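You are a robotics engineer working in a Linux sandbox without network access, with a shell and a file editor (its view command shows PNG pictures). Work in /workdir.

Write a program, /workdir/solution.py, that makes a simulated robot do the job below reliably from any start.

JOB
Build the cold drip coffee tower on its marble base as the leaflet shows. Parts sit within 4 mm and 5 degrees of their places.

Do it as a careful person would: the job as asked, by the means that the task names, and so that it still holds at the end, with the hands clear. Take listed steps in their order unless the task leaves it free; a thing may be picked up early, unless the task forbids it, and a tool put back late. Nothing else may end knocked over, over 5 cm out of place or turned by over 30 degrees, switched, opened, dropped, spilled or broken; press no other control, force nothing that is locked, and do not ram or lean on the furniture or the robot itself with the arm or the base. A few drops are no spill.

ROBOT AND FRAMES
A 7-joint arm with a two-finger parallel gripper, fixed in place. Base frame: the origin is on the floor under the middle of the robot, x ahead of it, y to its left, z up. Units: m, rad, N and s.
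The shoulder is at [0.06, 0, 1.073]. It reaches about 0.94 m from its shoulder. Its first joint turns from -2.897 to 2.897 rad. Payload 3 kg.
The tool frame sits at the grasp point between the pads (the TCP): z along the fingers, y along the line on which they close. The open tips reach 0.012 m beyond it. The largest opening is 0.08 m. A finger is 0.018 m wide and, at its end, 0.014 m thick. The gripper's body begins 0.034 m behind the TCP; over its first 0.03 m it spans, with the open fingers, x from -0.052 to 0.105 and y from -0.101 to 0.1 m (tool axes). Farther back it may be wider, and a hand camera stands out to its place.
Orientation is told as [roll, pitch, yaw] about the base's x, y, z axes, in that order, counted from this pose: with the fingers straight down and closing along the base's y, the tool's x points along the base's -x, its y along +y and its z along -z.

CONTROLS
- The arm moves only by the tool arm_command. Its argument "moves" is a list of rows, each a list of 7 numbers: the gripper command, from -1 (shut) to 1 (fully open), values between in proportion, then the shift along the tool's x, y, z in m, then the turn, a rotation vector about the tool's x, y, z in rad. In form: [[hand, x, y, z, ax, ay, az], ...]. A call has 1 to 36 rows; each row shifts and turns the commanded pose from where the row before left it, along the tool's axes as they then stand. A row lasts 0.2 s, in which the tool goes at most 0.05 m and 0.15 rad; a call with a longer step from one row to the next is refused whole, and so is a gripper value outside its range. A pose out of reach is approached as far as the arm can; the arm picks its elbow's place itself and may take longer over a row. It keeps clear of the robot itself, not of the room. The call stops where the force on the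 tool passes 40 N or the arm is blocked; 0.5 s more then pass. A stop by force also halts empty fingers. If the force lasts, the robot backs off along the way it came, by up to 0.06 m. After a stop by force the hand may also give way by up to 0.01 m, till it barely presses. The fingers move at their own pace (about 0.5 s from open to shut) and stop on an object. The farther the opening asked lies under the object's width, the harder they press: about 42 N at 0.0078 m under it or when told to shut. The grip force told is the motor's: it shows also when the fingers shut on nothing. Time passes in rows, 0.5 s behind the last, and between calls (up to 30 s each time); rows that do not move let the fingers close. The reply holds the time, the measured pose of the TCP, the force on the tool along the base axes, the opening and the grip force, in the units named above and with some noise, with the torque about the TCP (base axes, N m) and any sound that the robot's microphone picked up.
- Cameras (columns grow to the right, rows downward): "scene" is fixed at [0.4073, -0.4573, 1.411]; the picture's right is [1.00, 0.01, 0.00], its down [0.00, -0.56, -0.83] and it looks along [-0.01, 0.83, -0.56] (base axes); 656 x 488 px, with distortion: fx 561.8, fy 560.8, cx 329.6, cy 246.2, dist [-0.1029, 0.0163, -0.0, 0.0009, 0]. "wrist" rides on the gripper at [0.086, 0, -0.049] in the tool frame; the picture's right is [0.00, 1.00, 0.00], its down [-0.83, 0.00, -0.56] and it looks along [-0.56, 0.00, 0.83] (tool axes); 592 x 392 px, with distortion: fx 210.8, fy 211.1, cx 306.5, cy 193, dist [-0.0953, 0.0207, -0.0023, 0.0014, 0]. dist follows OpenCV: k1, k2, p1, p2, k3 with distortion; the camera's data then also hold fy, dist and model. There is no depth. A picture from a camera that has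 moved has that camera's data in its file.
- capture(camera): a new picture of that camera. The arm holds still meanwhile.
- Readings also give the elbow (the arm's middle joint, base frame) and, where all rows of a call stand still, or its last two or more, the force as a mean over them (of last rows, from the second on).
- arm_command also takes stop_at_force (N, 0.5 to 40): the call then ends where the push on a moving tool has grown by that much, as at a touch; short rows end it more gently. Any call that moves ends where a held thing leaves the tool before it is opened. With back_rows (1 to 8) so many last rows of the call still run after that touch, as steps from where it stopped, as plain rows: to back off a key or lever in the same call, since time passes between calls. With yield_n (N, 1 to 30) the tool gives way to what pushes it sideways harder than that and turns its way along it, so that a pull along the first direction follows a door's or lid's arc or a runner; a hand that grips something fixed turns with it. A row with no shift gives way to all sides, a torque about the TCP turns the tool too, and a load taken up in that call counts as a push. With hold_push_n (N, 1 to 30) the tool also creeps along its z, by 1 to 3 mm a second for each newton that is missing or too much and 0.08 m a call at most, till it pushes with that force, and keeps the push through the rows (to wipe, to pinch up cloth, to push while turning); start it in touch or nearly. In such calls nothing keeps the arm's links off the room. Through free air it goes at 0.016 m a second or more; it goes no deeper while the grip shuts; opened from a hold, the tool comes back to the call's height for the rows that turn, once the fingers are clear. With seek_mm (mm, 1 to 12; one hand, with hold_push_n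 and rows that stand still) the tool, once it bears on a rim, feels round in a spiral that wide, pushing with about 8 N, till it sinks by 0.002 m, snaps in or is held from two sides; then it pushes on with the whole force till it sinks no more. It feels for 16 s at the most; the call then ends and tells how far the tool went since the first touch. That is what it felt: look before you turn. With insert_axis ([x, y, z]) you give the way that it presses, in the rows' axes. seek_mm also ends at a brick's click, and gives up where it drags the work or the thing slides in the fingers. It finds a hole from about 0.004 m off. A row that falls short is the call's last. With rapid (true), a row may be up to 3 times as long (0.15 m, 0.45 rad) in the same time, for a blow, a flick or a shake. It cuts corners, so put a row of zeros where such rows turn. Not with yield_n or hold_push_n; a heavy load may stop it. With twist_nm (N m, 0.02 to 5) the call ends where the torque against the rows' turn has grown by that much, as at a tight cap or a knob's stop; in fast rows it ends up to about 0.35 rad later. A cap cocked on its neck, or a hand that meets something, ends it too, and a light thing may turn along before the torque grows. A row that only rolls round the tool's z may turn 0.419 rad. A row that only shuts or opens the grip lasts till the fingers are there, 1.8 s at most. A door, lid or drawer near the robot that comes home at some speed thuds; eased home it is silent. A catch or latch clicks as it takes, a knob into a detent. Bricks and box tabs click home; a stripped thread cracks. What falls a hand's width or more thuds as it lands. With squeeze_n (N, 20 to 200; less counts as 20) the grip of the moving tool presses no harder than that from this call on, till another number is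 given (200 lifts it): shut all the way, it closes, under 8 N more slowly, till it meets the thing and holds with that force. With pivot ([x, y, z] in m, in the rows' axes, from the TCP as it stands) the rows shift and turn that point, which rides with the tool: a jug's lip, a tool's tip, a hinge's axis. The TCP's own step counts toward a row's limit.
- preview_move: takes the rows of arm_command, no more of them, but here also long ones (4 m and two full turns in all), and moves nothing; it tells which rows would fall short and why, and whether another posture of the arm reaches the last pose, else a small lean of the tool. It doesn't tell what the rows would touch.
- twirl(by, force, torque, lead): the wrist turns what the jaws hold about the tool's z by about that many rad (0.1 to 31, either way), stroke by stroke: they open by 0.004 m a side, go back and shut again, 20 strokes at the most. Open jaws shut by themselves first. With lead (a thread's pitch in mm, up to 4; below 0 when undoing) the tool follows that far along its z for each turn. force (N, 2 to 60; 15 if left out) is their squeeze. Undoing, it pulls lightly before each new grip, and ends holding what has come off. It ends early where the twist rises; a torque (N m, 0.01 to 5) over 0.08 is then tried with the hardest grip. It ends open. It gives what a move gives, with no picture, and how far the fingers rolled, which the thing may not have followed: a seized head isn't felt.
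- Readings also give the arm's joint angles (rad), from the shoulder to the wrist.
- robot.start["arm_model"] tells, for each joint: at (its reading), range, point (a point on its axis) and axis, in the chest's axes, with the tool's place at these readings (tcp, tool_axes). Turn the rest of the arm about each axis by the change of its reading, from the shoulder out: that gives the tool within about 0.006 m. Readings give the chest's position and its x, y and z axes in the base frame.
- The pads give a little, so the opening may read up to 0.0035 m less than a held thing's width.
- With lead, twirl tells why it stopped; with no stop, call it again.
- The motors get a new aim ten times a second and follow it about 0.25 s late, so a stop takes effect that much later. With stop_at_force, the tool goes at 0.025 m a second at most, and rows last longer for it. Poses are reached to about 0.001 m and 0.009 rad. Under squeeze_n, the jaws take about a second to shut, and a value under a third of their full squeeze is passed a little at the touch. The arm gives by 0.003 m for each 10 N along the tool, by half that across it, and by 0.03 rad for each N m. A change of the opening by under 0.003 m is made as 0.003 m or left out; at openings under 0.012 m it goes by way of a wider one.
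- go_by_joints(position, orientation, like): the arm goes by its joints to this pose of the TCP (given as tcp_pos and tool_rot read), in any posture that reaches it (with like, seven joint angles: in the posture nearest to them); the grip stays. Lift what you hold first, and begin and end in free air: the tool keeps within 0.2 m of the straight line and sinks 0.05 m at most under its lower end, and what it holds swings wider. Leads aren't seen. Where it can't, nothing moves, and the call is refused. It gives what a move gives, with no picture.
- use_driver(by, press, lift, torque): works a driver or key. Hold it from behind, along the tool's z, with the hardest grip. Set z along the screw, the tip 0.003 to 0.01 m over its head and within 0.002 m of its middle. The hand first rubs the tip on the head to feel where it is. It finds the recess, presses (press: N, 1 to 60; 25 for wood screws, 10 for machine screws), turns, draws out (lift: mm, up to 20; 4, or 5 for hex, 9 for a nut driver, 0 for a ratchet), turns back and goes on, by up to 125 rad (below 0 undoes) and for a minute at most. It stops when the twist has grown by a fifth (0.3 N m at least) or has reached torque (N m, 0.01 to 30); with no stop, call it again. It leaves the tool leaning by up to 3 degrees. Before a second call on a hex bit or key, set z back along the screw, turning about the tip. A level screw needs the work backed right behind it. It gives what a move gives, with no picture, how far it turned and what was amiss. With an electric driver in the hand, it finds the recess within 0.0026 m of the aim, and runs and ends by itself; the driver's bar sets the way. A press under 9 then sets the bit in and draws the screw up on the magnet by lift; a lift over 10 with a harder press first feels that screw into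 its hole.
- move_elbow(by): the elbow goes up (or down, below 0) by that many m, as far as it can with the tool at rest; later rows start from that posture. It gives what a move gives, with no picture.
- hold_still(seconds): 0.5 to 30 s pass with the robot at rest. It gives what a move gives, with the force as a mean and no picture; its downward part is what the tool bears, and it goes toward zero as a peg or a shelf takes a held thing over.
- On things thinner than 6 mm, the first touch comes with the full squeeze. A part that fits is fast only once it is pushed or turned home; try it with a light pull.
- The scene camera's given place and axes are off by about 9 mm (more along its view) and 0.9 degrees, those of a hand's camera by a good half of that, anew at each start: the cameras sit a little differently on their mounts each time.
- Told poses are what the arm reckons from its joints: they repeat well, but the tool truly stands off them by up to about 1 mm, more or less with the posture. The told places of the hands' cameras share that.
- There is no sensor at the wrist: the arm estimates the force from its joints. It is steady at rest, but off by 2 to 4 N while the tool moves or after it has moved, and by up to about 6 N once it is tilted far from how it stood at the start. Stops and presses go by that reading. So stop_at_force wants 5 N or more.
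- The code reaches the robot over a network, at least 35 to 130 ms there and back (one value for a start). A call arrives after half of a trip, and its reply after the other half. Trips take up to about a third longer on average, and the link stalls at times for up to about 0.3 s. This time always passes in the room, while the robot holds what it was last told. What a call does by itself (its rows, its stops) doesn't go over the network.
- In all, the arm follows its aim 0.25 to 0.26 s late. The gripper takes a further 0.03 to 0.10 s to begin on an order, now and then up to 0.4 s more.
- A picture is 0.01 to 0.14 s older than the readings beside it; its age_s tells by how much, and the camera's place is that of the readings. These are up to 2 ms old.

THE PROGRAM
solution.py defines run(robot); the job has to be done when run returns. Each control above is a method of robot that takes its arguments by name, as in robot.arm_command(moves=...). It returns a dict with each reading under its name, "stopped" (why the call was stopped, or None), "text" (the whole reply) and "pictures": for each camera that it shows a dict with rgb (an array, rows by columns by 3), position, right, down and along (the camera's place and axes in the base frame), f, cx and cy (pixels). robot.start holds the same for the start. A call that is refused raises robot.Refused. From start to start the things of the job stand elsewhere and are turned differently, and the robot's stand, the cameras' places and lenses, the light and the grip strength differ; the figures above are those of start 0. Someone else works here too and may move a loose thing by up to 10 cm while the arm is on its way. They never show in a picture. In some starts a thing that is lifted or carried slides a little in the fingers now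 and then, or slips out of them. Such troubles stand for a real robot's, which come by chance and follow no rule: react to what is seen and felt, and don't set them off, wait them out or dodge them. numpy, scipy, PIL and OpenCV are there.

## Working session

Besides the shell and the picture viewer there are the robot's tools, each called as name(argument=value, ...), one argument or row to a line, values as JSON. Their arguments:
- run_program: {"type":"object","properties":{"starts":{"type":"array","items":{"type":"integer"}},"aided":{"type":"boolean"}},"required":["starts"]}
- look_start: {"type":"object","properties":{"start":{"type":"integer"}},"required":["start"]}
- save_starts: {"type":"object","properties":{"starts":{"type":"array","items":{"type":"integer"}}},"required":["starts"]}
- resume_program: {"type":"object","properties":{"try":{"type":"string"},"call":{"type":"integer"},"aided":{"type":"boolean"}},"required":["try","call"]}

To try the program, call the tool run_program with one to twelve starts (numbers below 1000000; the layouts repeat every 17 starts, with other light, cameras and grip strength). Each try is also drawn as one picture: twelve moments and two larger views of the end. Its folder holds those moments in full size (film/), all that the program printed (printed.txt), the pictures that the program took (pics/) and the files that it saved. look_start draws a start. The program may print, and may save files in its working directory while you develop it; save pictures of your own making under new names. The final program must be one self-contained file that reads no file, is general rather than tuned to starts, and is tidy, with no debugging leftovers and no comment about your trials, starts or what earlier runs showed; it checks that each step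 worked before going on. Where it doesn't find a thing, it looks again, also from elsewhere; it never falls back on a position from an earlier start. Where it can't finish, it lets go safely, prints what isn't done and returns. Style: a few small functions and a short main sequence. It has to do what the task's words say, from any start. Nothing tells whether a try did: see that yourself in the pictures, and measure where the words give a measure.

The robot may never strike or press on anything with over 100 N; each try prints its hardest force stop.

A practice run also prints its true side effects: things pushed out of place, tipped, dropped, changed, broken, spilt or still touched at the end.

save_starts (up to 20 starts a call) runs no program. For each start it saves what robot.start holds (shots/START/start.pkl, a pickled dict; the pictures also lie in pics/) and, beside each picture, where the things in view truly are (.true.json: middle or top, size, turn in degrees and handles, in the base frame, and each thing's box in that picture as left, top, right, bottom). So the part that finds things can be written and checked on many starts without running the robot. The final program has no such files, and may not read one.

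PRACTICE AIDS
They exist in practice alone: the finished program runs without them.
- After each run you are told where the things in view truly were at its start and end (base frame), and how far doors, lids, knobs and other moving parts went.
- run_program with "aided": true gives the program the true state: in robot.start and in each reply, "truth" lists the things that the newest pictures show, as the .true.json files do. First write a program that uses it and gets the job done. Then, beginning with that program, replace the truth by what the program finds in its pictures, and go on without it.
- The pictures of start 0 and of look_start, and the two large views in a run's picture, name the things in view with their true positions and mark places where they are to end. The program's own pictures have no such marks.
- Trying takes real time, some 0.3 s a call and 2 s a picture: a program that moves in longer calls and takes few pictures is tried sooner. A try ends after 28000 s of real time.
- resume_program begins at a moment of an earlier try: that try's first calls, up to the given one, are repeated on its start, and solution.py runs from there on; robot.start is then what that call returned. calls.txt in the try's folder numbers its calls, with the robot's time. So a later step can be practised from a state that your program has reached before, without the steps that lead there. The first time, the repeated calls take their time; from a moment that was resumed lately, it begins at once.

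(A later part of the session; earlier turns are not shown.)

```bash
cd /workdir; cat src/b_vision.py
```

```text
# ---------------------------------------------------------------- seeing

def sample(image, uv):
    return cv2.remap(image, uv.astype(np.float32), None, cv2.INTER_LINEAR)


class View:
    """A wrist picture and the tool's pose and opening when it was taken."""

    def __init__(self, picture, tool, opening, mount):
        self.lens, self.tool = {k: picture[k] for k in ("f", "fy", "cx", "cy", "dist")}, tool
        self.mount = mount      # shared by all views, so that calibrating it corrects them all
        self.rgb = cv2.GaussianBlur(picture["rgb"].astype(np.float32), (0, 0), 0.5)
        self.gx, self.gy = (cv2.Scharr(self.rgb, -1, *d) / 32 for d in ((1, 0), (0, 1)))
        self.open = np.zeros(self.rgb.shape[:2], np.float32)
        self.open[3:int(picture["cy"] + 0.78 * picture["fy"]), 3:-3] = 1
        for low, high in hand_boxes(opening)[:6]:
            corners = self.project(out_of(tool, np.array(list(product(*zip(low - MM, high + MM))))))
            cv2.fillConvexPoly(self.open, cv2.convexHull(np.rint(corners).astype(np.int32)), 0)

    @property
    def camera(self):
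        return self.tool @ self.mount

    def project(self, P):
        Q = into(self.camera, P)
        x, y = (np.clip(Q[..., i] / np.maximum(Q[..., 2], 1e-4), -2.5, 2.5) for i in (0, 1))
        k1, k2, p1, p2, k3 = self.lens["dist"]
        r = x * x + y * y
        scale = 1 + r * (k1 + r * (k2 + r * k3))
        u = x * scale + 2 * p1 * x * y + p2 * (r + 2 * x * x)
        v = y * scale + 2 * p2 * x * y + p1 * (r + 2 * y * y)
        return np.stack([self.lens["f"] * u + self.lens["cx"], self.lens["fy"] * v + self.lens["cy"]], -1)

    def shows(self, uv):
        return sample(self.open, uv.reshape(len(uv), -1, 2)).reshape(uv.shape[:-1]) > 0.99

    def pixels(self, P):
        uv = self.project(P)
        return sample(self.rgb, uv)[self.shows(uv)]

    def colours(self, wood):
        """How far each pixel has each of the kit's colours, judged against the table's."""
        red, light, blue = np.moveaxis(np.log((self.rgb + 10) / (wood + 10)), -1, 0)
        red, blue = red - light, blue - light

        def ramp(value, none, full):
            return np.clip((value - none) / (full - none), 0, 1)
        brass = ramp(blue, -0.12, -0.45) * ramp(red, 0.22, 0.14) * ramp(light, -0.9, -0.6)
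        return {"pale": ramp(red, -0.05, -0.12) * ramp(blue, 0.04, 0.13) * ramp(light, -1.3, -0.9),
                "dark": ramp(light, -0.15, -0.4) * ramp(red, -0.08, -0.02) * ramp(red, 0.6, 0.4) * (1 - brass),
                "black": ramp(light, -0.4, -1.0) * ramp(red, 0.12, 0.04),
                "wood": ramp(abs(red), 0.1, 0.06) * ramp(abs(blue), 0.16, 0.1) * ramp(light, -0.5, -0.3),
                "red": ramp(red, 0.4, 0.7), "brass": brass}


def hidden(P, view, scene):
    """Which points lie behind an opaque part, as the camera sees them."""
    ray = view.camera[:3, 3] - P
    along = np.minimum(np.geomspace(1.5 * MM, 0.3, 36) / norm(ray, axis=1, keepdims=True), 1)
    Q = P[:, None] + ray[:, None] * along[..., None]
    low, high = Q.min((0, 1)), Q.max((0, 1))
    behind = np.zeros(len(P), bool)
    for part in scene:
        T = part.pose(view.tool)
        size = part.shape.blocks.sum(1).max() + part.shape.height * np.sin(tilt(T))
        if part.shape.opaque and norm((T[:3, 3] - np.clip(T[:3, 3], low, high))[:2]) < size:
            behind |= part.shape.contains(into(T, Q)).any(1)
    return behind


def scan(part, pivot, view, scene, offsets):
    """Edge strength across the part's visible outline, and the outline's shift (px) per
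    unit of twist of the part about the pivot and of the camera."""
    T, camera = part.pose(view.tool), view.camera
    outline = part.shape.outline(into(T, camera[:3, 3]))
    P, tangent = out_of(T, outline[:, :3]), outline[:, 3:] @ T[:3, :3].T
    uv = view.project(P)
    seen = view.shows(uv)
    if seen.any():
        seen[seen] = ~hidden(P[seen], view, {part, *scene})
    if not seen.any():
        return np.zeros((0, len(offsets))), np.zeros((0, 12))
    P, tangent, uv = P[seen], tangent[seen], uv[seen]
    slope = np.stack([view.project(P + d) - uv for d in np.eye(3) * 1e-5], -1) / 1e-5
    along = unit(np.einsum("nij,nj->ni", slope, tangent))
    across = along[:, ::-1] * [1, -1]
    at = uv[:, None] + offsets[:, None] * across[:, None]
    gx, gy = (cv2.remap(g, at.astype(np.float32), None, cv2.INTER_CUBIC) for g in (view.gx, view.gy))
    edge, skew = (norm(gx * d[:, :1, None] + gy * d[:, 1:, None], axis=2) for d in (across, along))
    pull = np.einsum("ni,nij->nj", across, slope)
    by_part, by_camera = (np.c_[pull @ F[:3, :3], np.cross(P - F[:3, 3], pull) @ F[:3, :3]] for F in (pivot, camera))
    return np.sqrt(np.maximum(edge ** 2 - 2 * skew ** 2, 0)) * view.shows(at), np.c_[by_part, -by_camera]


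def scan_all(group, views, scene, span):
    """A group of parts moves as one: about the TCP if it is held, else about its first part."""
    offsets = np.arange(-2 * span, 2 * span + 1) / 2
    scans = [scan(part, view.tool if part.held else group[0].T, view, scene, offsets)
             for part in group for view in views]
    return offsets, *map(np.vstack, zip(*scans))


def nudge(group, d):
    pivot = np.eye(4) if group[0].held else group[0].T
    for part in group:
        part.T = pivot @ twist(d) @ inv(pivot) @ part.T


def saturate(edge):
    return edge ** 2 / (edge ** 2 + 36)


def nearest_edges(offsets, edge, width):
    """For each outline point the offset and strength of the best edge within about width."""
    left, mid, right = edge[:, :-2], edge[:, 1:-1], edge[:, 2:]
    peak = (mid > left) & (mid >= right)
    place = offsets[1:-1] + peak * 0.25 * (right - left) / np.maximum(2 * mid - left - right, 1e-6)
    strength = peak * saturate(mid) * np.sqrt(mid / (mid.max(1, keepdims=True) + 1e-6))
    best = np.arange(len(edge)), (strength * np.exp(-0.5 * (place / width) ** 2)).argmax(1)
    return place[best], strength[best]


def snap(group, views, scene, sigma):
    """Moves the group, by a few sigma at most, to where its outline meets the most edges."""
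    J = scan_all(group, views, scene, 1)[2][:, :6]
    if len(J) < 12:
        return
    span = int(np.clip(3 * norm(J * sigma, axis=1).max(), 4, 45))
    _, edge, J = scan_all(group, views, scene, span)
    noise = np.r_[np.zeros((1, 6)), np.random.default_rng(0).uniform(-2.5, 2.5, (900, 6))] * sigma
    best = np.zeros(6)
    for scale in (1, 0.3, 0.1):
        blurred = gaussian_filter1d(saturate(edge), 1 + scale * span / 8, axis=1)
        trial = best + scale * noise
        column = np.clip(np.rint(2 * (trial @ J[:, :6].T + span)).astype(int), 0, 4 * span)
        merit = blurred[np.arange(len(J)), column].mean(1) - 0.003 * norm(trial / (sigma + 1e-9), axis=1) ** 2
        best = trial[merit.argmax()]
    nudge(group, best)


def refine(group, views, scene, sigma, camera_sigma=(0,) * 6, widths=(1.5, 1, 0.7)):
    """Least-squares fit of the outline to the edges; sigma says how far each of the six
    freedoms may stray. Returns the share of the outline that then lies on edges."""
    sigma, total = np.r_[sigma, camera_sigma], np.zeros(12)
    for width in widths:
        offsets, edge, J = scan_all(group, views, scene, int(2 * width + 1.7))
        if len(J) < 12:
            return np.nan
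        miss, strength = nearest_edges(offsets, edge, width)
        J, step = J * sigma, np.zeros(12)
        for _ in range(5):
            near = 1 / (1 + ((miss - J @ step) / (0.6 * width)) ** 2)
            weighted = J.T * strength * near * min(1, 60 * len(views) / len(J))
            step = np.linalg.solve(weighted @ J + np.eye(12), weighted @ miss - total)
        total += step
        nudge(group, (step * sigma)[:6])
        views[0].mount[:] = views[0].mount @ twist((step * sigma)[6:])
    return np.mean(strength * near)


def leeway(shift, lift, tip=0.0, turn=0.0):
    return np.array([shift * MM, shift * MM, lift * MM, tip, tip, turn])


def measure(group, views, scene, sigma):
    snap(group, views, scene, sigma)
    return refine(group, views, scene, sigma)


def support_in(view, group, scene):
    """The share of the group's outline that lies on edges in one view; nan if it is out of sight."""
    return refine(group, [view], scene, np.zeros(6), widths=[0.7])


def evidence(group, views, scene):
    """Measures the group in the nearest views. Returns its support, which two of them must share."""
    views = sorted(views, key=lambda view: apart(view.camera, group[0].T))[:5]
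    overall = measure(group, views, scene, leeway(4, 1, turn=0.04))
    singles = np.nan_to_num([support_in(view, group, scene) for view in views])
    return min(np.nan_to_num(overall), np.sort(singles)[-2])


class Map:
    """The views' colours, projected onto level planes over the table."""
    STEP = 3 * MM

    def __init__(self, views, centre, size, table):
        self.views, self.layers = views, {}
        reach = self.STEP * np.arange(-int(size / self.STEP), int(size / self.STEP) + 1)
        self.cells = np.stack(np.meshgrid(centre[0] + reach, centre[1] + reach, 0, indexing="ij"), -1)[:, :, 0]
        wood = np.median(np.vstack([view.pixels(table) for view in views]), 0)
        self.colours = [view.colours(wood) for view in views]

    def layer(self, colour, z):
        if z not in self.layers:
            P = self.cells + UP * (TABLE + z)
            sums, count = dict.fromkeys(self.colours[0], 0), 0.2
            for view, colours in zip(self.views, self.colours):
                uv, ray = view.project(P), view.camera[:3, 3] - P
                weight = view.shows(uv) * (ray[..., 2] / norm(ray, axis=-1)) ** 3
                sums, count = {c: sums[c] + weight * sample(colours[c], uv) for c in sums}, count + weight
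            self.layers[z] = {c: (sums[c] / count).astype(np.float32) for c in sums}
        return self.layers[z][colour]

    def likeness(self, shape, yaw):
        total = 0
        for colour, weight, points in shape.paint:
            cell = np.rint(out_of(upright((0, 0, 0), yaw), points)[:, :2] / self.STEP).astype(int)
            half = abs(cell).max()
            kernel = np.zeros((2 * half + 1, 2 * half + 1), np.float32)
            np.add.at(kernel, tuple((cell + half).T), weight / len(cell))
            total = total + cv2.filter2D(self.layer(colour, round(points[0, 2] / 0.006) * 0.006), -1, kernel)
        return total / sum(max(weight, 0) for _, weight, _ in shape.paint)

    def guesses(self, shape, count, yaws=np.arange(0, np.pi, 0.07)):
        """The places whose colours are most like the shape's, each with its likeness."""
        yaws = yaws if shape.profile is None else [0.0]
        maps = np.array([self.likeness(shape, yaw) for yaw in yaws])
        on_table = np.clip(cv2.blur(self.layer("wood", 0), (61, 61)) / 0.25, 0, 1) if shape in KIT else 1
        best = maps.max(0) * on_table
        peak = (best == maximum_filter(best, int(shape.blocks[0, 1:].sum() / self.STEP) + 5)) & (best > 0.12)
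        cells = sorted(zip(*np.nonzero(peak)), key=lambda cell: -best[cell])[:count]
        return [(best[c], Part(shape, upright(self.cells[c] + UP * TABLE, yaws[maps[:, c[0], c[1]].argmax()])))
                for c in cells]

    def bare(self, P):
        """Whether the table top was seen at these places."""
        return sample(self.layer("wood", 0), (P - self.cells[0, 0])[..., 1::-1] / self.STEP) > 0.2


def find(chart, wanted, known):
    """Looks for the wanted shapes on the chart, apart from the known parts."""
    def vacant(part, others):
        return all(p.shape.gap(into(p.T, part.T[:3, 3])) > part.shape.blocks[0, 2] / 2 for p in others)

    found = []
    for shape in dict.fromkeys(wanted):
        for likeness, part in chart.guesses(shape, 3 * KIT.count(shape) + 3):
            if vacant(part, known) and (support := evidence([part], chart.views, known)) > 0.25:
                found.append((support * likeness, part))
    parts, wanted = [], list(wanted)
    for _, part in sorted(found, key=lambda item: -item[0]):
        if part.shape in wanted and vacant(part, parts):
            wanted.remove(part.shape)
            parts.append(part)
    return parts


def rack_under(posts):
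    """The rack, from its row of posts; its y axis points away from the robot."""
    feet = np.array([post.T[:3, 3] for post in posts])
    middle = feet.mean(0)
    back = np.cross(UP, np.linalg.svd((feet - middle) * [1, 1, 0])[2][0])
    back *= np.sign(back @ (middle - SHOULDER))
    return Part(RACK, upright([*(middle - 27 * MM * back)[:2], TABLE], heading(back) - np.pi / 2))


def card(T):
    """A leaflet's stand: a board that leans back over its foot plate, on two props."""
    return [Part(PLATE, T), Part(BOARD, T @ twist([0, -0.092, 0.002, -0.52, 0, 0])),
            Part(PROPS, T @ twist([0, 0.054, -0.008, 0.28, 0, 0])), Part(OVERHANG, T @ frame([0, 0.051, 0]))]


def find_cards(chart, rack, parts):
    """The leaflets' stands behind the rack, each facing the way that fits the pictures."""
    found = []
    for _, plate in chart.guesses(PLATE, 8, heading(rack.T[:, 0]) + np.arange(-0.2, 0.2, 0.015)):
        measure([plate], chart.views, parts, leeway(8, 1, turn=0.02))
        for way in (card(plate.T), card(plate.T @ upright((0, 0, 0), np.pi))):
            support = refine(way[1:2], chart.views, parts, leeway(2, 2), widths=(4, 3, 2, 1, 0.7))
            if support > 0.3:
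                found.append((support, way))
    cards = []
    for support, way in sorted(found, key=lambda item: -item[0]):
        if all(apart(way[0].T, other.T) > 0.3 for other in cards):
            cards += way
            D.log("card", support, np.r_[way[0].T[:2, 3] * 1000, np.degrees(heading(way[0].T[:, 0]))])  #D
    return cards


def bare_spots(chart, parts):
    """Places between the parts where there is nothing on the table."""
    spots = np.array([[*(a.T + b.T)[:2, 3] / 2, TABLE] for a, b in combinations(parts, 2)])
    return spots[chart.bare(spots[:, None] + patch(0, 20, 0)).all(1)]
```

```bash
cd /workdir; cat src/c_planning.py src/d_arm.py
```

```text
# ---------------------------------------------------------------- planning

# From each joint to the next, and on to the TCP; the joints turn about z and y by turns.
LINKS = np.array([[0, 0, 0], [0, 0, 0], [0.0825, 0, 0.316], [-0.0825, 0, 0.384], [0, 0, 0], [-0.088, 0, 0], [0, 0, 0.207]])
UPPER_ARM, FOREARM, STRETCH = norm(LINKS[2]), norm(LINKS[3]), 0.706
# The joints are kept off their stops, and the wrist off the straight pose in which it locks.
LIMITS = np.array([[-2.7, 2.7], [-1.6, 1.6], [-1, 1], [0.7, 2.97], [-2.6, 2.6], [0.2, 3.0], [-3.5, 1.9]])


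def tool_at(angles):
    T = frame(SHOULDER)
    for i, (angle, link) in enumerate(zip(angles, LINKS)):
        T = T @ twist(angle * np.eye(6)[5 - i % 2]) @ frame(link)
    return T


def arm_joints(T):
    """Elbow, wrist, flange and the forearm's axis for this tool pose, with the elbow up."""
    axis = T[:3, 2]
    wrist = flange = T[:3, 3] - LINKS[6, 2] * axis
    for _ in range(5):
        x, y, z = wrist - SHOULDER
        d, slope = norm([x, y, z]), np.arctan2(z, np.hypot(x, y))
        rise, fall = (np.arccos(min((a * a + d * d - b * b) / (2 * a * d), 1))
                      for a, b in ((UPPER_ARM, FOREARM), (FOREARM, UPPER_ARM)))
        upper, fore = (np.array([x, y, np.hypot(x, y) * np.tan(a)]) * np.cos(a) / np.hypot(x, y)
                       for a in (slope + rise, slope - fall + np.arctan(LINKS[3, 0] / LINKS[3, 2])))
        across = fore - axis * (axis @ fore)
        wrist = flange + LINKS[5, 0] * across / norm(across)
    return SHOULDER + UPPER_ARM * upper, wrist, flange, fore


def posture(T):
    """The joint angles for this tool pose, with the elbow up."""
    elbow, wrist, _, fore = arm_joints(T)
    swing = heading(wrist - SHOULDER)
    upper, lower = (np.arctan2(v[0] * np.cos(swing) + v[1] * np.sin(swing), v[2]) for v in (elbow - SHOULDER, fore))
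    upper, lower = upper - np.arctan(LINKS[2, 0] / LINKS[2, 2]), wrap(lower, 0)
    roll, bend, spin = (Rotation.from_euler("ZY", [swing, lower]).inv() * Rotation.from_matrix(T[:3, :3])).as_euler("ZYZ")
    return np.array([swing, upper, 0, lower - upper, roll, bend, wrap(spin, LIMITS[6].mean() - np.pi)])


def orientation(T):
    return Rotation.from_matrix(T[:3, :3] * [-1, 1, -1]).as_euler("xyz")


def coordinates(T):
    """Radius, azimuth, height, yaw from the azimuth and lean of a tool pose."""
    (_, pitch, yaw), azimuth = orientation(T), heading(T[:3, 3] - SHOULDER)
    return np.array([norm((T[:3, 3] - SHOULDER)[:2]), azimuth, T[2, 3], wrap(yaw - azimuth, -2.35), -pitch])


def from_coordinates(radius, azimuth, z, turn, lean):
    return tool_pose(polar(radius, azimuth, z), azimuth + turn, lean)


def reachable(T):
    angles = posture(T)
    within = (LIMITS[:, 0] < angles) & (angles < LIMITS[:, 1])
    return within.all() and norm(tool_at(angles)[:3, 3] - T[:3, 3]) < 5 * MM


def raised(T, height):
    """The pose lifted by this much, and drawn in as far as the arm's reach demands."""
    T = frame(UP * height) @ T
    arm = arm_joints(T)[1] - SHOULDER
    excess = norm(arm[:2]) - np.sqrt(max(STRETCH ** 2 - arm[2] ** 2, 0.04))
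    return frame(-unit(arm * [1, 1, 0]) * max(excess, 0)) @ T


@lru_cache
def hand_points(opening):
    """Points on the skin of the hand; the fourth column is 1 on the fingers."""
    points = []
    for i, (low, high) in enumerate(hand_boxes(opening)):
        P = lattice(low, high, 9 * MM if high[2] > -50 * MM else 15 * MM).reshape(-1, 3)
        P = P[((P == high) | (P == low) & [True, True, False]).any(1)]
        points.append(np.c_[P, np.full(len(P), i < 6)])
    return np.vstack(points)


def arm_spheres(T):
    elbow, wrist, flange, _ = arm_joints(T)
    left, back = np.cross(unit(flange - wrist), T[:3, 2]), unit(elbow - wrist)
    links = [(elbow, wrist, 0.062, 14), (wrist, flange, 0.06, 4), (flange, T[:3, 3] - 0.14 * T[:3, 2], 0.05, 4),
             (wrist + 0.08 * left, wrist + 0.07 * left + 0.14 * back, 0.056, 6)]
    return np.vstack([np.c_[np.linspace(a, b, n), np.full(n, r)] for a, b, r, n in links])


def clearance(T, opening, scene, load=None, touched=()):
    """Least distance of the hand, the arm and its load from the scene. Each thing counts as
    solid down to the table; the fingers may come close to those that are to be touched."""
    hand, spheres = hand_points(opening), arm_spheres(T)
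    P = np.r_[spheres[:, :3], out_of(T, hand[:, :3])]
    if load is not None:
        P = np.r_[P, out_of(T @ load.T, load.shape.edges[::2, :3] * [1, 1, 0])]
    radius, close = np.zeros(len(P)), np.ones(len(P), bool)
    radius[:len(spheres)] = spheres[:, 3]
    close[:len(spheres) + len(hand)] = np.r_[np.zeros(len(spheres)), hand[:, 3]]
    room = min(0.04, (P[~close, 2] - TABLE).min())
    for part in scene:
        bound = part.shape.blocks.sum(1).max() + part.shape.height * np.sin(tilt(part.T)) + room + radius
        near = (P[:, 2] - radius < part.top + room + 0.01) & (abs(P[:, 0] - part.T[0, 3]) < bound)
        near &= (abs(P[:, 1] - part.T[1, 3]) < bound) & ~(close & (part in touched))
        if near.any():
            Q = into(part.T, P[near])
            gap, above = part.shape.gap(Q), Q[:, 2] - part.shape.height
            distance = np.hypot(np.maximum(gap, 0), np.maximum(above, 0)) + np.minimum(np.maximum(gap, above), 0)
            room = min(room, (distance - radius[near]).min())
    return room


def column_clearance(T, opening, scene, load, touched, enough):
    """Clearance at a working pose and on the way up from it."""
    if not (reachable(T) and reachable(frame(UP * 0.04) @ T)):
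        return -1.0
    room = clearance(T, opening, scene, None, touched)
    for height in (0.04, 0.08, 0.12, 0.17, 0.23, 0.3):
        above = raised(T, height)
        if room > enough and (height == 0.04 or apart(above, T) > MM):
            room = min(room, clearance(above, opening, [p for p in scene if p not in touched], load))
    return room


def best_pose(poses, room_at):
    """Of (awkwardness, pose) pairs the one that best trades comfort against clearance,
    with its clearance. room_at(pose, enough) may stop early once it falls under enough."""
    ample, worth = 14 * MM, 4 / (14 * MM)
    best, best_room, best_merit = None, -1.0, -np.inf
    for awkward, pose in sorted(poses, key=lambda item: item[0]):
        enough = max((best_merit + awkward) / worth, 0)
        if enough >= ample:
            break
        room = room_at(pose, enough)
        if room > enough:
            best, best_room, best_merit = pose, room, min(room, ample) * worth - awkward
    return best, best_room


def awkwardness(T):
    turn, lean = coordinates(T)[3:5]
    return 0.12 * turn ** 2 + 1.5 * abs(lean)


def grip_poses(part, rack):
    """Grips all round the part; some are square to the rack, as the narrow gaps are."""
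    grip = GRIPS[part.shape]
    leans = [lean for lean in np.arange(-4, 5) * 0.15 if abs(lean) <= grip.lean + 0.01]
    for turn, lean, side in product(np.radians(np.arange(0, 360, 10)), leans, (1, -1) if grip.offset else (0,)):
        if part.shape is not SHELF or abs(np.cos(turn)) > 0.7:
            yaw = heading((part if part.shape is SHELF else rack).T[:, 0]) + turn
            height = (grip.tips + 12 * np.cos(lean) + 9 * abs(np.sin(lean))) * MM
            aside = side * grip.offset * MM * np.array([-np.sin(yaw), np.cos(yaw), 0])
            yield tool_pose(part.T[:3, 3] + UP * height + aside, yaw, lean)


def plan_placing(load, goal, scene, enough=0.0):
    """The tool pose that puts the held part at the goal, and its clearance."""
    turns = (0, np.pi) if load.shape is SHELF else np.radians(np.arange(0, 360, 15))
    poses = [goal @ upright((0, 0, 0), turn) @ inv(load.T) for turn in turns]
    touched = [p for p in scene if p.shape in KIT and p.shape.gap(into(p.T, goal[:3, 3])) < 0 or load.shape is SHELF
               and p.shape is POST and apart(p.T, goal) < 0.09]
    opening = GRIPS[load.shape].release * MM
    return best_pose([(awkwardness(T), T) for T in poses],
                     lambda T, least: column_clearance(T, opening, scene, load, touched, max(least, enough)))


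def plan_grip(part, goal, scene, tried=()):
    """A tool pose that grips the part and can also put it at the goal, and its clearance.
    Poses like those that were tried before come last."""
    others, rack = [p for p in scene if p is not part], next(p for p in scene if p.shape is RACK)
    touched = [part, rack] if part.shape in (POST, NEEDLE, FINIAL) else [part]

    def room_at(T, enough):
        load = Part(part.shape, inv(T) @ part.T, held=True)
        room = column_clearance(T, GRIPS[part.shape].opening * MM, others + [part], load, touched, enough)
        return room if room <= enough else min(room, plan_placing(load, goal, others, enough)[1])

    def cost(T):
        return awkwardness(T) + 2 * sum(apart(T, old) < 0.01 and angle_between(T, old) < 0.5 for old in tried)
    return best_pose([(cost(T), T) for T in grip_poses(part, rack)], room_at)


def choose(shape, goal, loose, rest, tried=()):
    """Grip, clearance and part for that one of the loose parts of this shape which is best got at."""
    plans = [(*plan_grip(part, goal, loose + rest, tried), part) for part in loose if part.shape is shape]
    return max(plans, key=lambda plan: plan[1], default=(None, -1.0, None))


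def rehearse(steps, tower, loose, fixed):
    """Goes through the steps in thought. Returns the clearance that each loose part will have."""
    rooms = {}
    for step in steps:
        goal = seat(step, tower)
        _, room, part = choose(step.shape, goal, [p for p in loose if p not in rooms], tower + fixed)
        if part:
            rooms[part] = room
        tower = tower + [Part(step.shape, goal)]
    return rooms


def roomiest(spots, scene, shape):
    """A few poses on these spots, well apart, where the shape stands farthest from all else."""
    poses = []
    for _ in range(5):
        gaps = np.min([part.shape.gap(into(part.T, spots)) for part in scene + [Part(shape, T) for T in poses]], 0)
        if len(spots) and gaps.max() > shape.blocks.sum(1).max() + 0.015:
            poses.append(upright(spots[gaps.argmax()]))
    return poses


def vantage(T, scene):
    """The pose, raised as far as it takes to keep well clear of the scene."""
    T = raised(T, 0)
    while clearance(T, 0.0, scene) < 0.03:
        T = raised(T, 0.02)
    return T


def shaft(T, level):
    """Poses from T up to this level, as straight up as the arm's reach allows."""
    height = level - T[2, 3]
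    return [T] + [raised(T, h) for h in np.linspace(0, height, int(height / 0.045) + 2)[1:] if h > MM]


def sweep(start, goal, step):
    """Evenly spaced postures from one tool pose to another, at most step apart in any joint."""
    a, b = posture(start), posture(goal)
    return np.linspace(a, b, int(abs(b - a).max() / step) + 2)


def crossing(start, goal, opening, scene, load):
    """The lowest level at which the arm can swing from above start to above goal."""
    for level in np.arange(max(start[2, 3], goal[2, 3], 0.92 + (load.T[2, 3] if load else 0)), 1.36, 0.025):
        postures = sweep(shaft(start, level)[-1], shaft(goal, level)[-1], 0.05)
        if all(clearance(tool_at(angles), opening, scene, load) > 0.025 for angles in postures):
            return level
    raise Trouble("there is no clear way for the arm")


# ---------------------------------------------------------------- moving

SQUEEZE, TOUCH = 30, 8      # N


class Arm:
    """Moves the tool to poses in the base frame and takes wrist pictures."""

    def __init__(self, robot):
        self.robot, self.hand = robot, 1.0
        self.read(robot.start)
        self.aim = self.pose        # the commanded pose
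        self.trim = np.zeros(3)     # what has to be added to it to make up for friction
        picture = robot.start["pictures"]["wrist"]
        axes = Rotation.from_matrix(np.c_[picture["right"], picture["down"], picture["along"]])
        self.mount = inv(self.pose) @ frame(picture["position"], axes.as_matrix())

    def read(self, reply):
        roll, pitch, yaw = reply["tool_rot"]
        self.pose = tool_pose(reply["tcp_pos"], yaw, -pitch, roll)
        self.opening = reply["gripper_width"]
        self.force = np.array(reply["contact_force"])  #D

    def move(self, poses, rest=0, **options):
        """Follows the poses, then rests for some rows. Returns whether nothing stopped it."""
        rows = []
        for pose in poses:
            step, self.aim = inv(self.aim) @ pose, pose
            turn = Rotation.from_matrix(step[:3, :3]).as_rotvec()
            count = int(max(norm(step[:3, 3]) / 0.049, norm(turn) / 0.148)) + 1
            shifts = Rotation.from_rotvec(-np.outer(range(count), turn) / count).apply(step[:3, 3])
            rows += [[*shift / count, *turn / count] for shift in shifts]
        rows = [[self.hand, *map(float, row)] for row in rows + [[0] * 6] * rest]
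        for first in range(0, len(rows), 36):
            reply = self.robot.arm_command(moves=rows[first:first + 36], squeeze_n=SQUEEZE, **options)
            self.read(reply)
            if reply["stopped"]:
                D.log("touch" if "as much as was asked" in reply["stopped"] else reply["stopped"][:90], self.force)  #D
                self.aim = self.pose
                return False
        return True

    def go(self, poses, **options):
        """Moves through free air and makes sure of arriving."""
        for _ in range(4):
            free = self.move(poses, rest=2, **options)
            shift, turn = norm((poses[-1] - self.pose)[:3, 3]), angle_between(poses[-1], self.pose)
            if free and shift < 2 * MM and turn < 0.02:
                return
            D.log("miss", shift * 1000, turn, coordinates(poses[-1]), coordinates(self.pose))  #D
            self.aim, poses = self.pose, poses[-1:]
            if not free or shift > 0.02:
                break
        raise Trouble("the arm did not get where it was sent")

    def swing(self, goal):
        """Goes to the goal by the joints, which also keeps the elbow up."""
        for angles in sweep(self.pose, goal, 1.2)[1:]:
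            pose = tool_at(angles)
            reply = self.robot.go_by_joints(position=pose[:3, 3].tolist(), orientation=orientation(pose).tolist(),
                                            like=angles.tolist())
            self.read(reply)
            self.aim = self.pose if reply["stopped"] else pose
            if reply["stopped"]:
                D.log(reply["stopped"][:90], self.force)  #D
                raise Trouble("the arm was stopped on its way")

    def settle(self, pose, tip):
        """Brings tip, a point in the tool frame, exactly where the pose has it. The joints
        stick on tiny corrections, so the same short approach is repeated with a new trim.
        Returns whether nothing was in the way."""
        aside = frame(2 * MM * (UP + unit(np.cross(UP, pose[:3, 3] - SHOULDER))))
        self.trim = np.zeros(3)
        for attempt in range(6):
            if not self.move([aside @ frame(self.trim) @ pose, frame(self.trim) @ pose], stop_at_force=TOUCH):
                return False
            miss = out_of(self.pose, tip) - out_of(pose, tip)
            D.step(self, pose, tip)  #D
            if norm(miss[:2]) < (0.25 + 0.05 * attempt) * MM:
                break
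            self.trim -= 0.8 * np.clip(miss, -1.5 * MM, 1.5 * MM)
        self.trim[2] = self.aim[2, 3] - self.pose[2, 3]
        return True

    def lower(self, poses):
        """Steps down through the poses. Returns whether nothing was in the way."""
        for pose in poses:
            free = self.move([frame(self.trim) @ pose], stop_at_force=TOUCH)
            D.step(self, pose, None)  #D
            if not free or self.pose[2, 3] - pose[2, 3] > 1.8 * MM:
                return False
        return True

    def rise(self, height):
        self.move([frame(UP * height) @ self.aim], stop_at_force=2 * TOUCH)

    def grip(self, opening):
        self.hand = float(np.clip(opening / 0.04 - 1, -1, 1))
        self.move([], rest=3)

    def look(self):
        picture = self.robot.capture(camera="wrist")["pictures"]["wrist"]
        return View(picture, self.pose, self.opening, self.mount)
```

```bash
cd /workdir; cat src/e_job.py
```

```text
# ---------------------------------------------------------------- taking stock

class Bench:
    """The arm, and what it has seen of the things on the table."""

    def __init__(self, robot):
        self.arm = Arm(robot)
        self.tower, self.loose, self.fixed = [], [], []
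        self.spots, self.tried = [], []                 # bare places on the table; grips used so far
        self.load = self.origin = None                  # the held part, and where it was taken from
        scene = robot.start["pictures"]["scene"]
        watched = scene["position"] + scene["along"] * (TABLE + 0.02 - scene["position"][2]) / scene["along"][2]
        self.azimuth = heading(watched - SHOULDER)      # of the middle of the work top
        self.table = np.array([[polar(r, self.azimuth + a, TABLE) for a in np.arange(-0.6, 0.6, 0.02)]
                               for r in np.arange(0.42, 0.7, 0.01)])

    @property
    def scene(self):
        return self.tower + self.loose + self.fixed

    @property
    def parts(self):
        return self.tower + self.loose + ([self.load] if self.load else [])

    @property
    def missing(self):
        return list((Counter(KIT) - Counter(part.shape for part in self.parts)).elements())

    @property
    def steps_left(self):
        return STEPS[max(len(self.tower) - 1, 0):]

    def view_from(self, pose):
        """Goes up, across and down to the pose, and takes a picture there."""
        arm, level = self.arm, max(self.arm.pose[2, 3], pose[2, 3])
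        if apart(arm.pose, pose) > 0.03 or angle_between(arm.pose, pose) > 0.1:
            level = crossing(arm.pose, pose, round(arm.opening, 3), self.scene, self.load)
            arm.go(shaft(arm.pose, level))
            arm.swing(shaft(pose, level)[-1])
        arm.go(shaft(pose, level)[::-1], stop_at_force=2 * TOUCH)
        return arm.look()

    def tour(self, poses):
        """Pictures from these poses, taken with the fingers shut."""
        self.arm.hand = -1.0
        poses = [vantage(pose, self.scene) for pose in poses]
        return [self.view_from(pose) for pose in poses if reachable(pose)]

    def survey(self, turn=0.0):
        """Pictures of the whole work top."""
        side = 1 if wrap(coordinates(self.arm.pose)[1] - self.azimuth) < 0 else -1
        stops = [(0.49, a, -0.3) for a in (-0.75, -0.25, 0.25, 0.75)]
        stops += [(0.66, a, -0.15) for a in (0.7, 0.35, 0, -0.35, -0.7)]
        return self.tour([from_coordinates(r, self.azimuth + side * a - turn / 8, 1.06, turn, lean)
                          for r, a, lean in stops])

    def look_around(self, place):
        """Pictures of one place from several sides."""
        yaws = heading(place - SHOULDER) + np.array([-1.1, 0, 1.1, 2.2])
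        return self.tour([tool_pose([*place[:2], 0.96], yaw, -0.1) for yaw in yaws])

    def chart(self, views):
        return Map(views, polar(0.6, self.azimuth, 0), 0.66, self.table)


def calibrate(bench, views):
    """Finds the base, and from more views of it how the camera sits on the hand."""
    stops = [(0, 1.0, 0, 0), (0, 0.92, 1.3, 0), (0.04, 0.93, 0, -0.35),
             (0, 0.92, 0, 0), (0, 0.92, -1.3, 0), (-0.05, 0.93, 0, 0.25)]
    for _, base in bench.chart(views).guesses(BASE, 1):
        radius, azimuth = coordinates(base.T)[:2]
        more = bench.tour([from_coordinates(radius + out, azimuth, z, turn, lean) for out, z, turn, lean in stops])
        support = refine([base], views + more, [], leeway(10, 5, 0, 0.1), [0.005] * 3 + [0.012] * 3,
                         (8, 8, 5, 3, 2, 1, 0.7, 0.7))
        D.log("calibrated", support, D.err(base), bench.arm.mount[:3, 3] * 1000)  #D
        if support > 0.35:
            bench.tower = [base]


def update(bench, chart):
    """Follows the base, should it have been shifted, and adds the missing parts that the chart shows."""
    for _, base in chart.guesses(BASE, 1):
        if apart(base.T, bench.tower[0].T) > 3 * MM:
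            shift, moved = inv(bench.tower[0].T) @ base.T, [replace(part) for part in bench.tower]
            nudge(moved, [*shift[:2, 3], 0, 0, 0, wrap(2 * heading(shift[:, 0])) / 2])
            if evidence(moved, chart.views, bench.loose) > 0.3:
                bench.tower = moved
                D.log("tower followed", D.err(moved[0]))  #D
    found = find(chart, bench.missing, bench.parts)
    bench.loose += found
    D.log("found", [(p.shape.name, D.err(p)) for p in found], "missing", [s.name for s in bench.missing])  #D


def search(bench):
    """Looks all over for what is missing, from two sides."""
    for turn in (0.8, -0.8):
        if bench.missing:
            update(bench, bench.chart(bench.survey(turn)))


def take_stock(bench):
    for turn in (0, 0.8, -0.8):
        views = bench.survey(turn)
        calibrate(bench, views)
        if bench.tower:
            break
    else:
        raise Trouble("the base was not found")
    chart = bench.chart(views)
    update(bench, chart)
    search(bench)
    posts = [part for part in bench.loose if part.shape is POST]
    if len(posts) < 2:
        raise Trouble("the posts were not found")
    rack = rack_under(posts)
    bench.fixed = [rack] + find_cards(chart, rack, bench.parts)
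    bench.spots = bare_spots(chart, bench.loose)


# ---------------------------------------------------------------- handling a part

SIDESTEPS = [MM * r * np.array([np.cos(a), np.sin(a), 0]) for r, count in ((0, 2), (1, 4), (2, 6))
             for a in np.arange(count) * 2 * np.pi / count + r]
SNUG = np.array([0.7 * MM, MM, 0.5 * MM, 0.012, 0.005, 0.01])       # the play of a part in the fingers
FILTER_DROP = 11 * MM       # the fingers have no room to take the filter any deeper into the cup


def column(T, top, bottom, step):
    """Poses straight above T, from height top (left out) down to bottom."""
    count = max(int(np.ceil((top - bottom) / step)), 1)
    return [frame(UP * height) @ T for height in np.linspace(top, bottom, count + 1)[1:]]


def check_hold(bench):
    if bench.arm.opening < MM:
        name, bench.load = bench.load.shape.name, None
        raise Trouble(f"the {name} has slipped out of the fingers")


def pick(bench, part, grip):
    arm, rule, views = bench.arm, GRIPS[part.shape], []
    hold = inv(part.T) @ grip
    above = part.shape.height - rule.tips * MM
    arm.hand = rule.opening / 40 - 1
    bench.tried.append(grip)
    for height in (0.08, 0.018):
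        views.append(bench.view_from(raised(part.T @ hold, above + height)))
        measure([part], views, bench.parts, leeway(2, 0.7, turn=0.02))
        support = support_in(views[-1], [part], bench.parts)
        D.log(" seen", support, D.err(part))  #D
        if not support > 0.22:
            bench.loose.remove(part)
            raise Trouble(f"the {part.shape.name} is not where it was")
    bench.loose.remove(part)
    if not (arm.settle(raised(part.T @ hold, above + 0.012), np.zeros(3))
            and arm.lower(column(part.T @ hold, above + 0.012, 0, 6 * MM))):
        raise Trouble(f"something is in the way to the {part.shape.name}")
    arm.grip(0)
    D.log(" width", arm.opening, arm.force)  #D
    if not max(rule.width - 5, 1) < arm.opening / MM < rule.width + 4:
        arm.grip(rule.opening * MM)
        raise Trouble(f"the fingers did not get the {part.shape.name}")
    bench.load, bench.origin = Part(part.shape, inv(arm.pose) @ part.T, held=True), part.T
    arm.rise(0.035)
    check_hold(bench)


def measure_load(load, view):
    """The held part mostly sits as it was gripped, but it may have slid down, or even tipped."""
    slides = np.arange(0, 22, 1.5) * MM
    before = load.T  #D
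    trials = [replace(load, T=frame(-slide * view.tool[2, :3]) @ load.T) for slide in slides]
    supports = np.nan_to_num([refine([trial], [view], [], SNUG, widths=(2.5, 1.5, 1, 0.7)) for trial in trials])
    best = np.argmax(supports - 0.05 * (slides > 0))
    load.T = trials[best].T
    tipped = measure([trials[best]], [view], [], 4 * SNUG * [1, 0.3, 1, 0.5, 4, 0.5])
    if tipped > supports[best] + 0.15:
        load.T = trials[best].T
    D.log(" held", supports[best], D.err(load, view.tool), D.change(before, load.T), f"SLID {slides[best] * 1000:.1f} {supports[0]:.2f}" if best else "", f"TIPPED {tipped:.2f}" if tipped > supports[best] + 0.15 else "")  #D


def facing(bench, goal):
    """The turn of the held part on the goal that leaves the hand the most room."""
    pose, room = plan_placing(bench.load, goal, bench.scene)
    D.log(" placing", room * 1000, pose is not None and coordinates(pose)[3:])  #D
    if pose is None:
        raise Trouble(f"there is no room to set the {bench.load.shape.name} down")
    return inv(goal) @ pose @ bench.load.T


def hover(bench, goal, height):
    view = bench.view_from(raised(goal @ inv(bench.load.T), height))
    check_hold(bench)
    measure_load(bench.load, view)
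    return view


def sink(bench, goal, depth, hole=None):
    """Lowers the held part onto the goal, which lies depth under the first rim; under that rim
    it makes for a second hole, if given. Returns whether the part got home, else draws it back."""
    arm, load = bench.arm, bench.load
    pose, top = goal @ inv(load.T), depth + 3 * MM
    drop = FILTER_DROP if load.shape is FILTER and depth else 0
    shift = np.zeros(3) if hole is None else (hole - goal[:3, 3]) * [1, 1, 0]
    if arm.settle(frame(UP * top) @ pose, load.T[:3, 3]):
        arm.lower([frame(shift * (T[2, 3] - pose[2, 3] < depth - 6 * MM)) @ T
                   for T in column(pose, top, drop or -6 * MM, 2.5 * MM)])
    above = (arm.pose @ load.T)[2, 3] - goal[2, 3]
    D.log(" down", above * 1000, D.err(load, arm.pose), arm.force)  #D
    check_hold(bench)
    home = -4 * MM < above < max(3.5 * MM, depth / 3)
    if not home:
        arm.rise(depth + 0.009 - above)
    return home


def let_go(bench):
    """Opens the fingers and draws them up clear of the part."""
    arm, shape = bench.arm, bench.load.shape
    arm.rise(arm.pose[2, 3] - arm.aim[2, 3])
    arm.grip(GRIPS[shape].release * MM)
    if shape is FILTER and arm.pose[2, 3] > TABLE + 0.1:
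        arm.grip(0)
    bench.load = None
    arm.rise(shape.height - GRIPS[shape].tips * MM + 0.015)


def put_down(bench, goal):
    """Stands the held part on the table, or in the rack."""
    goal, shape = goal @ facing(bench, goal), bench.load.shape
    depth = 26 * MM if bench.fixed[0].shape.gap(into(bench.fixed[0].T, goal[:3, 3])) < 0 else 0
    for height in (0.04, 0.015):
        hover(bench, goal, depth + height)
    if not any(sink(bench, frame(sidestep) @ goal, depth) for sidestep in SIDESTEPS[:6]):
        raise Trouble(f"the {shape.name} cannot be put down")
    let_go(bench)
    bench.loose.append(Part(shape, goal))


def put_back(bench):
    """Stands what is still held where it came from, or else on a bare spot."""
    for goal in [bench.origin, *roomiest(bench.spots, bench.scene, bench.load.shape)] if bench.load else []:
        with suppress(Trouble):
            if bench.load:
                put_down(bench, goal)


# ---------------------------------------------------------------- the job

def measure_tower(bench, views, parts=()):
    """Fits the tower as a whole, then these of its parts, which have a little play."""
    measure(bench.tower, views, bench.parts, leeway(1, 0.7, 0, 0.006))
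    support = support_in(views[-1], bench.tower, bench.parts)
    D.log(" tower", support, D.err(bench.tower[0]))  #D
    if not support > 0.2:
        raise Trouble("the tower is not where it was")
    for part in parts:
        before = part.T  #D
        refine([part], views, bench.parts, leeway(0.4, 0, 0, 0.005))
        D.log(" under", part.shape.name, D.err(part), D.change(before, part.T))  #D


def set_in(bench, step):
    """Seats the held part in the tower, feeling around if it catches on a rim."""
    tower, depth = bench.tower, step.depth * MM
    spin = facing(bench, seat(step, tower))
    views = [hover(bench, seat(step, tower) @ spin, depth + 0.045)]
    measure_tower(bench, views)
    for sidestep in SIDESTEPS:
        views = [views[0], hover(bench, seat(step, tower) @ spin, depth + 0.009)]
        measure_tower(bench, views, [tower[i] for i in step.on + step.below])
        hole = tower[step.below[0]].T[:3, 3] + sidestep if step.below else None
        if sink(bench, frame(sidestep) @ seat(step, tower) @ spin, depth, hole):
            return let_go(bench)
    raise Trouble(f"the {step.shape.name} does not go in")


def inspect(bench, step, views):
    """Adds the step's part to the tower if the views show it in its place."""
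    part = Part(step.shape, seat(step, bench.tower))
    measure(bench.tower, views, bench.parts + [part], leeway(1, 0.7, 0, 0.006))
    part.T = seat(step, bench.tower)
    support = refine([part], views, bench.parts, leeway(0.6, 0, 0, 0.01))
    D.log(" placed", support, D.err(part), D.change(seat(step, bench.tower), part.T))  #D
    if support > 0.2:
        bench.tower.append(part)
    return support > 0.2


def build(bench, step):
    grip, room, part = choose(step.shape, seat(step, bench.tower), bench.loose, bench.tower + bench.fixed, bench.tried)
    D.log("STEP", len(bench.tower), step.shape.name, room * 1000, grip is not None and coordinates(grip)[3:5])  #D
    if grip is None:
        raise Trouble(f"no {step.shape.name} was found within reach")
    pick(bench, part, grip)
    set_in(bench, step)
    if not (inspect(bench, step, [bench.view_from(raised(bench.arm.pose, 0.02))])
            or inspect(bench, step, bench.look_around(bench.tower[0].T[:3, 3]))):
        raise Trouble(f"the {step.shape.name} is not seen in its place")


def make_room(bench):
    """Moves aside the parts that the growing tower would put out of the hand's reach."""
    rooms = rehearse(bench.steps_left, bench.tower, bench.loose, bench.fixed)
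    D.log("rooms", [(p.shape.name[:3], round(r * 1000)) for p, r in rooms.items()])  #D
    for part in [p for p in rooms if rooms[p] < 3 * MM and p.shape not in (POST, NEEDLE)]:
        others, best, plan = [p for p in bench.loose if p is not part], max(rooms[part], 0), None
        for spot in roomiest(bench.spots, bench.tower + others + bench.fixed, part.shape):
            grip, room = plan_grip(part, spot, bench.scene, bench.tried)
            then = rehearse(bench.steps_left, bench.tower, others + [Part(part.shape, spot)], bench.fixed)
            room = min([room] + [then[p] for p in then if then[p] < rooms.get(p, np.inf) - MM])
            D.log(" spot", spot[:2, 3], room * 1000)  #D
            if room > best + MM * bool(plan):
                best, plan = room, (grip, spot)
        if plan:
            D.log("STEP", 0, part.shape.name, "ASIDE", best * 1000, coordinates(plan[0])[3:5])  #D
            pick(bench, part, plan[0])
            put_down(bench, plan[1])


def recover(bench):
    """Puts back what is still held and looks around again."""
    here = bench.arm.pose[:3, 3]
    put_back(bench)
    if bench.load:
        raise Trouble(f"the {bench.load.shape.name} cannot be put down")
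    update(bench, bench.chart(bench.look_around(here)))
    search(bench)


def assemble(bench):
    """Works through the steps; after a setback it looks around and takes the step again."""
    setbacks = Counter()
    while bench.steps_left:
        try:
            if setbacks:
                recover(bench)
            make_room(bench)
            for step in bench.steps_left:
                build(bench, step)
        except (Trouble, bench.arm.robot.Refused):
            D.log("TROUBLE", sys.exc_info()[1])  #D
            setbacks[len(bench.tower)] += 1
            if setbacks[len(bench.tower)] > 4:
                raise


def run(robot):
    robot = D.wrap(robot)  #D
    bench = Bench(robot)
    try:
        take_stock(bench)
        assemble(bench)
    except (Trouble, robot.Refused) as trouble:
        print(f"Not done, because {trouble}: {', '.join(step.shape.name for step in bench.steps_left)}")
        put_back(bench)
    finally:  #D
        D.save()  #D
    bench.arm.rise(0.05)
```

```bash
cd /workdir; cat dev/show.sh; dev/show.sh 021_start51 360 470 | cut -c1-170 | grep -v '^[0-9]* *at ' | head -70; cat runs/021_start51/printed.txt | tail -30 | cut -c1-200; ls runs/021_start51
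```

```text
#!/bin/bash
# show.sh run from to : log without step lines
awk -v a=$2 -v b=$3 '$1>=a && $1<=b' /workdir/runs/$1/log.txt | grep -vE '^[0-9]+ +(\.|touch|under|tower 0|rooms|spot)|as much as was' | cut -c1-170
361  placed 0.356 <-0.3 -0.1 0.7> d[0.32 0.00 0.00] tilt 0.0
361 STEP 7 dish 35.5 [0.06 -0.00]
365  seen 0.724 <-0.1 0.5 -0.0>
367  seen 0.732 <-0.4 0.5 0.2>
374  width 0.0551 [-0.70 -0.70 -1.20]
375 stopped in row 1: the held thing left the tool; the commanded pose is now the measured one [-0.30 -0.10 -1.30]
375  placing 40 [-0.05 0.00]
379 TROUBLE the dish has slipped out of the fingers
395 found ((dish <0.2 0.0 -0.5>)) missing ()
395 STEP 7 dish 35.5 [-0.47 -0.00]
401  seen 0.768 <0.4 -0.1 -0.0>
403  seen 0.657 <0.2 -0.3 0.2>
409  width 0.0551 [0.30 -0.20 -0.10]
410  placing 40 [-0.05 -0.00]
414  held 0.691 <0.4 0.1 0.8> d[-0.14 0.02 -0.15] tilt 0.0  
416  held 0.725 <0.5 0.4 -0.1> d[0.01 0.00 -0.03] tilt 0.0  
427  down -0.167 <0.9 -0.6 -15.7> [-0.90 0.60 6.80]
432  placed 0.703 <-0.2 0.3 0.6> d[0.05 -0.70 0.00] tilt 0.0
432 STEP 8 post 11.5 [-0.56 0.60]
436  seen 0.488 <-2.0 -0.5 0.9>
438  seen 0.33 <-2.6 -0.4 1.4>
452  width 0.0258 [0.40 -1.00 -0.60]
453  placing 29 [0.31 0.60]
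458  held 0.563 <-0.4 -1.2 1.5> d[-1.29 0.27 0.46] tilt 0.2  
460  held 0.622 <-0.0 -0.6 -0.6> d[0.11 0.01 2.36] tilt 0.2 SLID 3.0 0.55 
calls.pkl
calls.txt
film
film.png
log.txt
pics
printed.txt
solution.py
```

```bash
cd /workdir; cat dev/dbg.py; cat dev/build.py
```

```text
import numpy as np,pickle,time
NAME={'filter':'disc'}
def fmt(x):
    if isinstance(x,(float,np.floating)): return f'{x:.3g}' if abs(x)<100 else f'{x:.0f}'
    if isinstance(x,np.ndarray): return '['+' '.join(f'{v:.2f}' if abs(v)<10 else f'{v:.1f}' for v in x.ravel())+']'
    if isinstance(x,(list,tuple)): return '('+' '.join(map(fmt,x))+')'
    return str(x)
class Proxy:
    def __init__(s,r,d): s._r=r; s._d=d; s.start=r.start; s.Refused=r.Refused; d.calls.append(('start',{},r.start)); d.truth=r.start.get('truth',[])
    def __getattr__(s,n):
        f=getattr(s._r,n)
        def g(**k):
            r=f(**k); s._d.calls.append((n,k,r))
            if n=='capture': s._d.truth=r.get('truth',[])
            if r.get('heard'): s._d.log('HEARD',r['heard'])
            return r
        return g
class Dbg:
    def __init__(s): s.calls=[]; s.truth=[]; s.lines=[]; s.notes=[]; s.echo=False; s.store=True; s.hook=None
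    def wrap(s,r): s.calls=[]; s.lines=[]; return Proxy(r,s)
    def log(s,*a):
        l=f'{len(s.calls)-1} '+' '.join(map(fmt,a)); s.lines.append(l)
        if s.echo: print(l,flush=True)
    def err(s,p,tool=None):
        T=p.pose(tool); n=NAME.get(p.shape.name,p.shape.name); h=.036 if n=='base' else p.shape.height
        c=T[:3,3]+T[:3,2]*h/2
        L=[t for t in s.truth if t['name'].split()[-1]==n]
        if not L: return '-'
        t=min(L,key=lambda t:np.linalg.norm(c-t['centre']))
        e=(c-t['centre'])*1000; o='<'+' '.join(f'{v:.1f}' for v in e)
        if n in('base','shelf'): o+=f" y{(np.degrees(np.arctan2(T[1,0],T[0,0]))-t['yaw']+90)%180-90:.1f}"
        if t['tilt']: o+=f" T{t['tilt']}"
        return o+'>'
    def change(s,A,B):
        d=np.linalg.inv(A)@B
        return 'd'+fmt((B[:3,3]-A[:3,3])*1000)+f' tilt {np.degrees(np.arccos(min(1,d[2,2]))):.1f}'
    def step(s,arm,pose,tip):
        t=np.r_[np.zeros(3) if tip is None else tip,1]
        s.log('    .',(arm.pose@t-pose@t)[:3]*1000,arm.trim[:2]*1000,arm.force,f'z={pose[2,3]:.4f}')
    def save(s):
        if s.store:
            open('log.txt','w').write('\n'.join(s.lines)+'\n'); pickle.dump(s.calls,open('calls.pkl','wb'))
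D=Dbg()
import glob,sys,re
src=''.join(open(f).read() for f in sorted(glob.glob('/workdir/src/[a-z]_*.py')))
if sys.argv[1:]==['final']:
    src=''.join(l for l in src.splitlines(True) if not l.rstrip().endswith('#D'))
else:
    src=src.replace('\nMM = 0.001',"\nimport sys; sys.path.insert(0,'/workdir/dev')\nfrom dbg import D\nMM = 0.001",1)
open('/workdir/solution.py','w').write(src)
compile(src,'solution.py','exec'); print(len(src.splitlines()),'lines')
```

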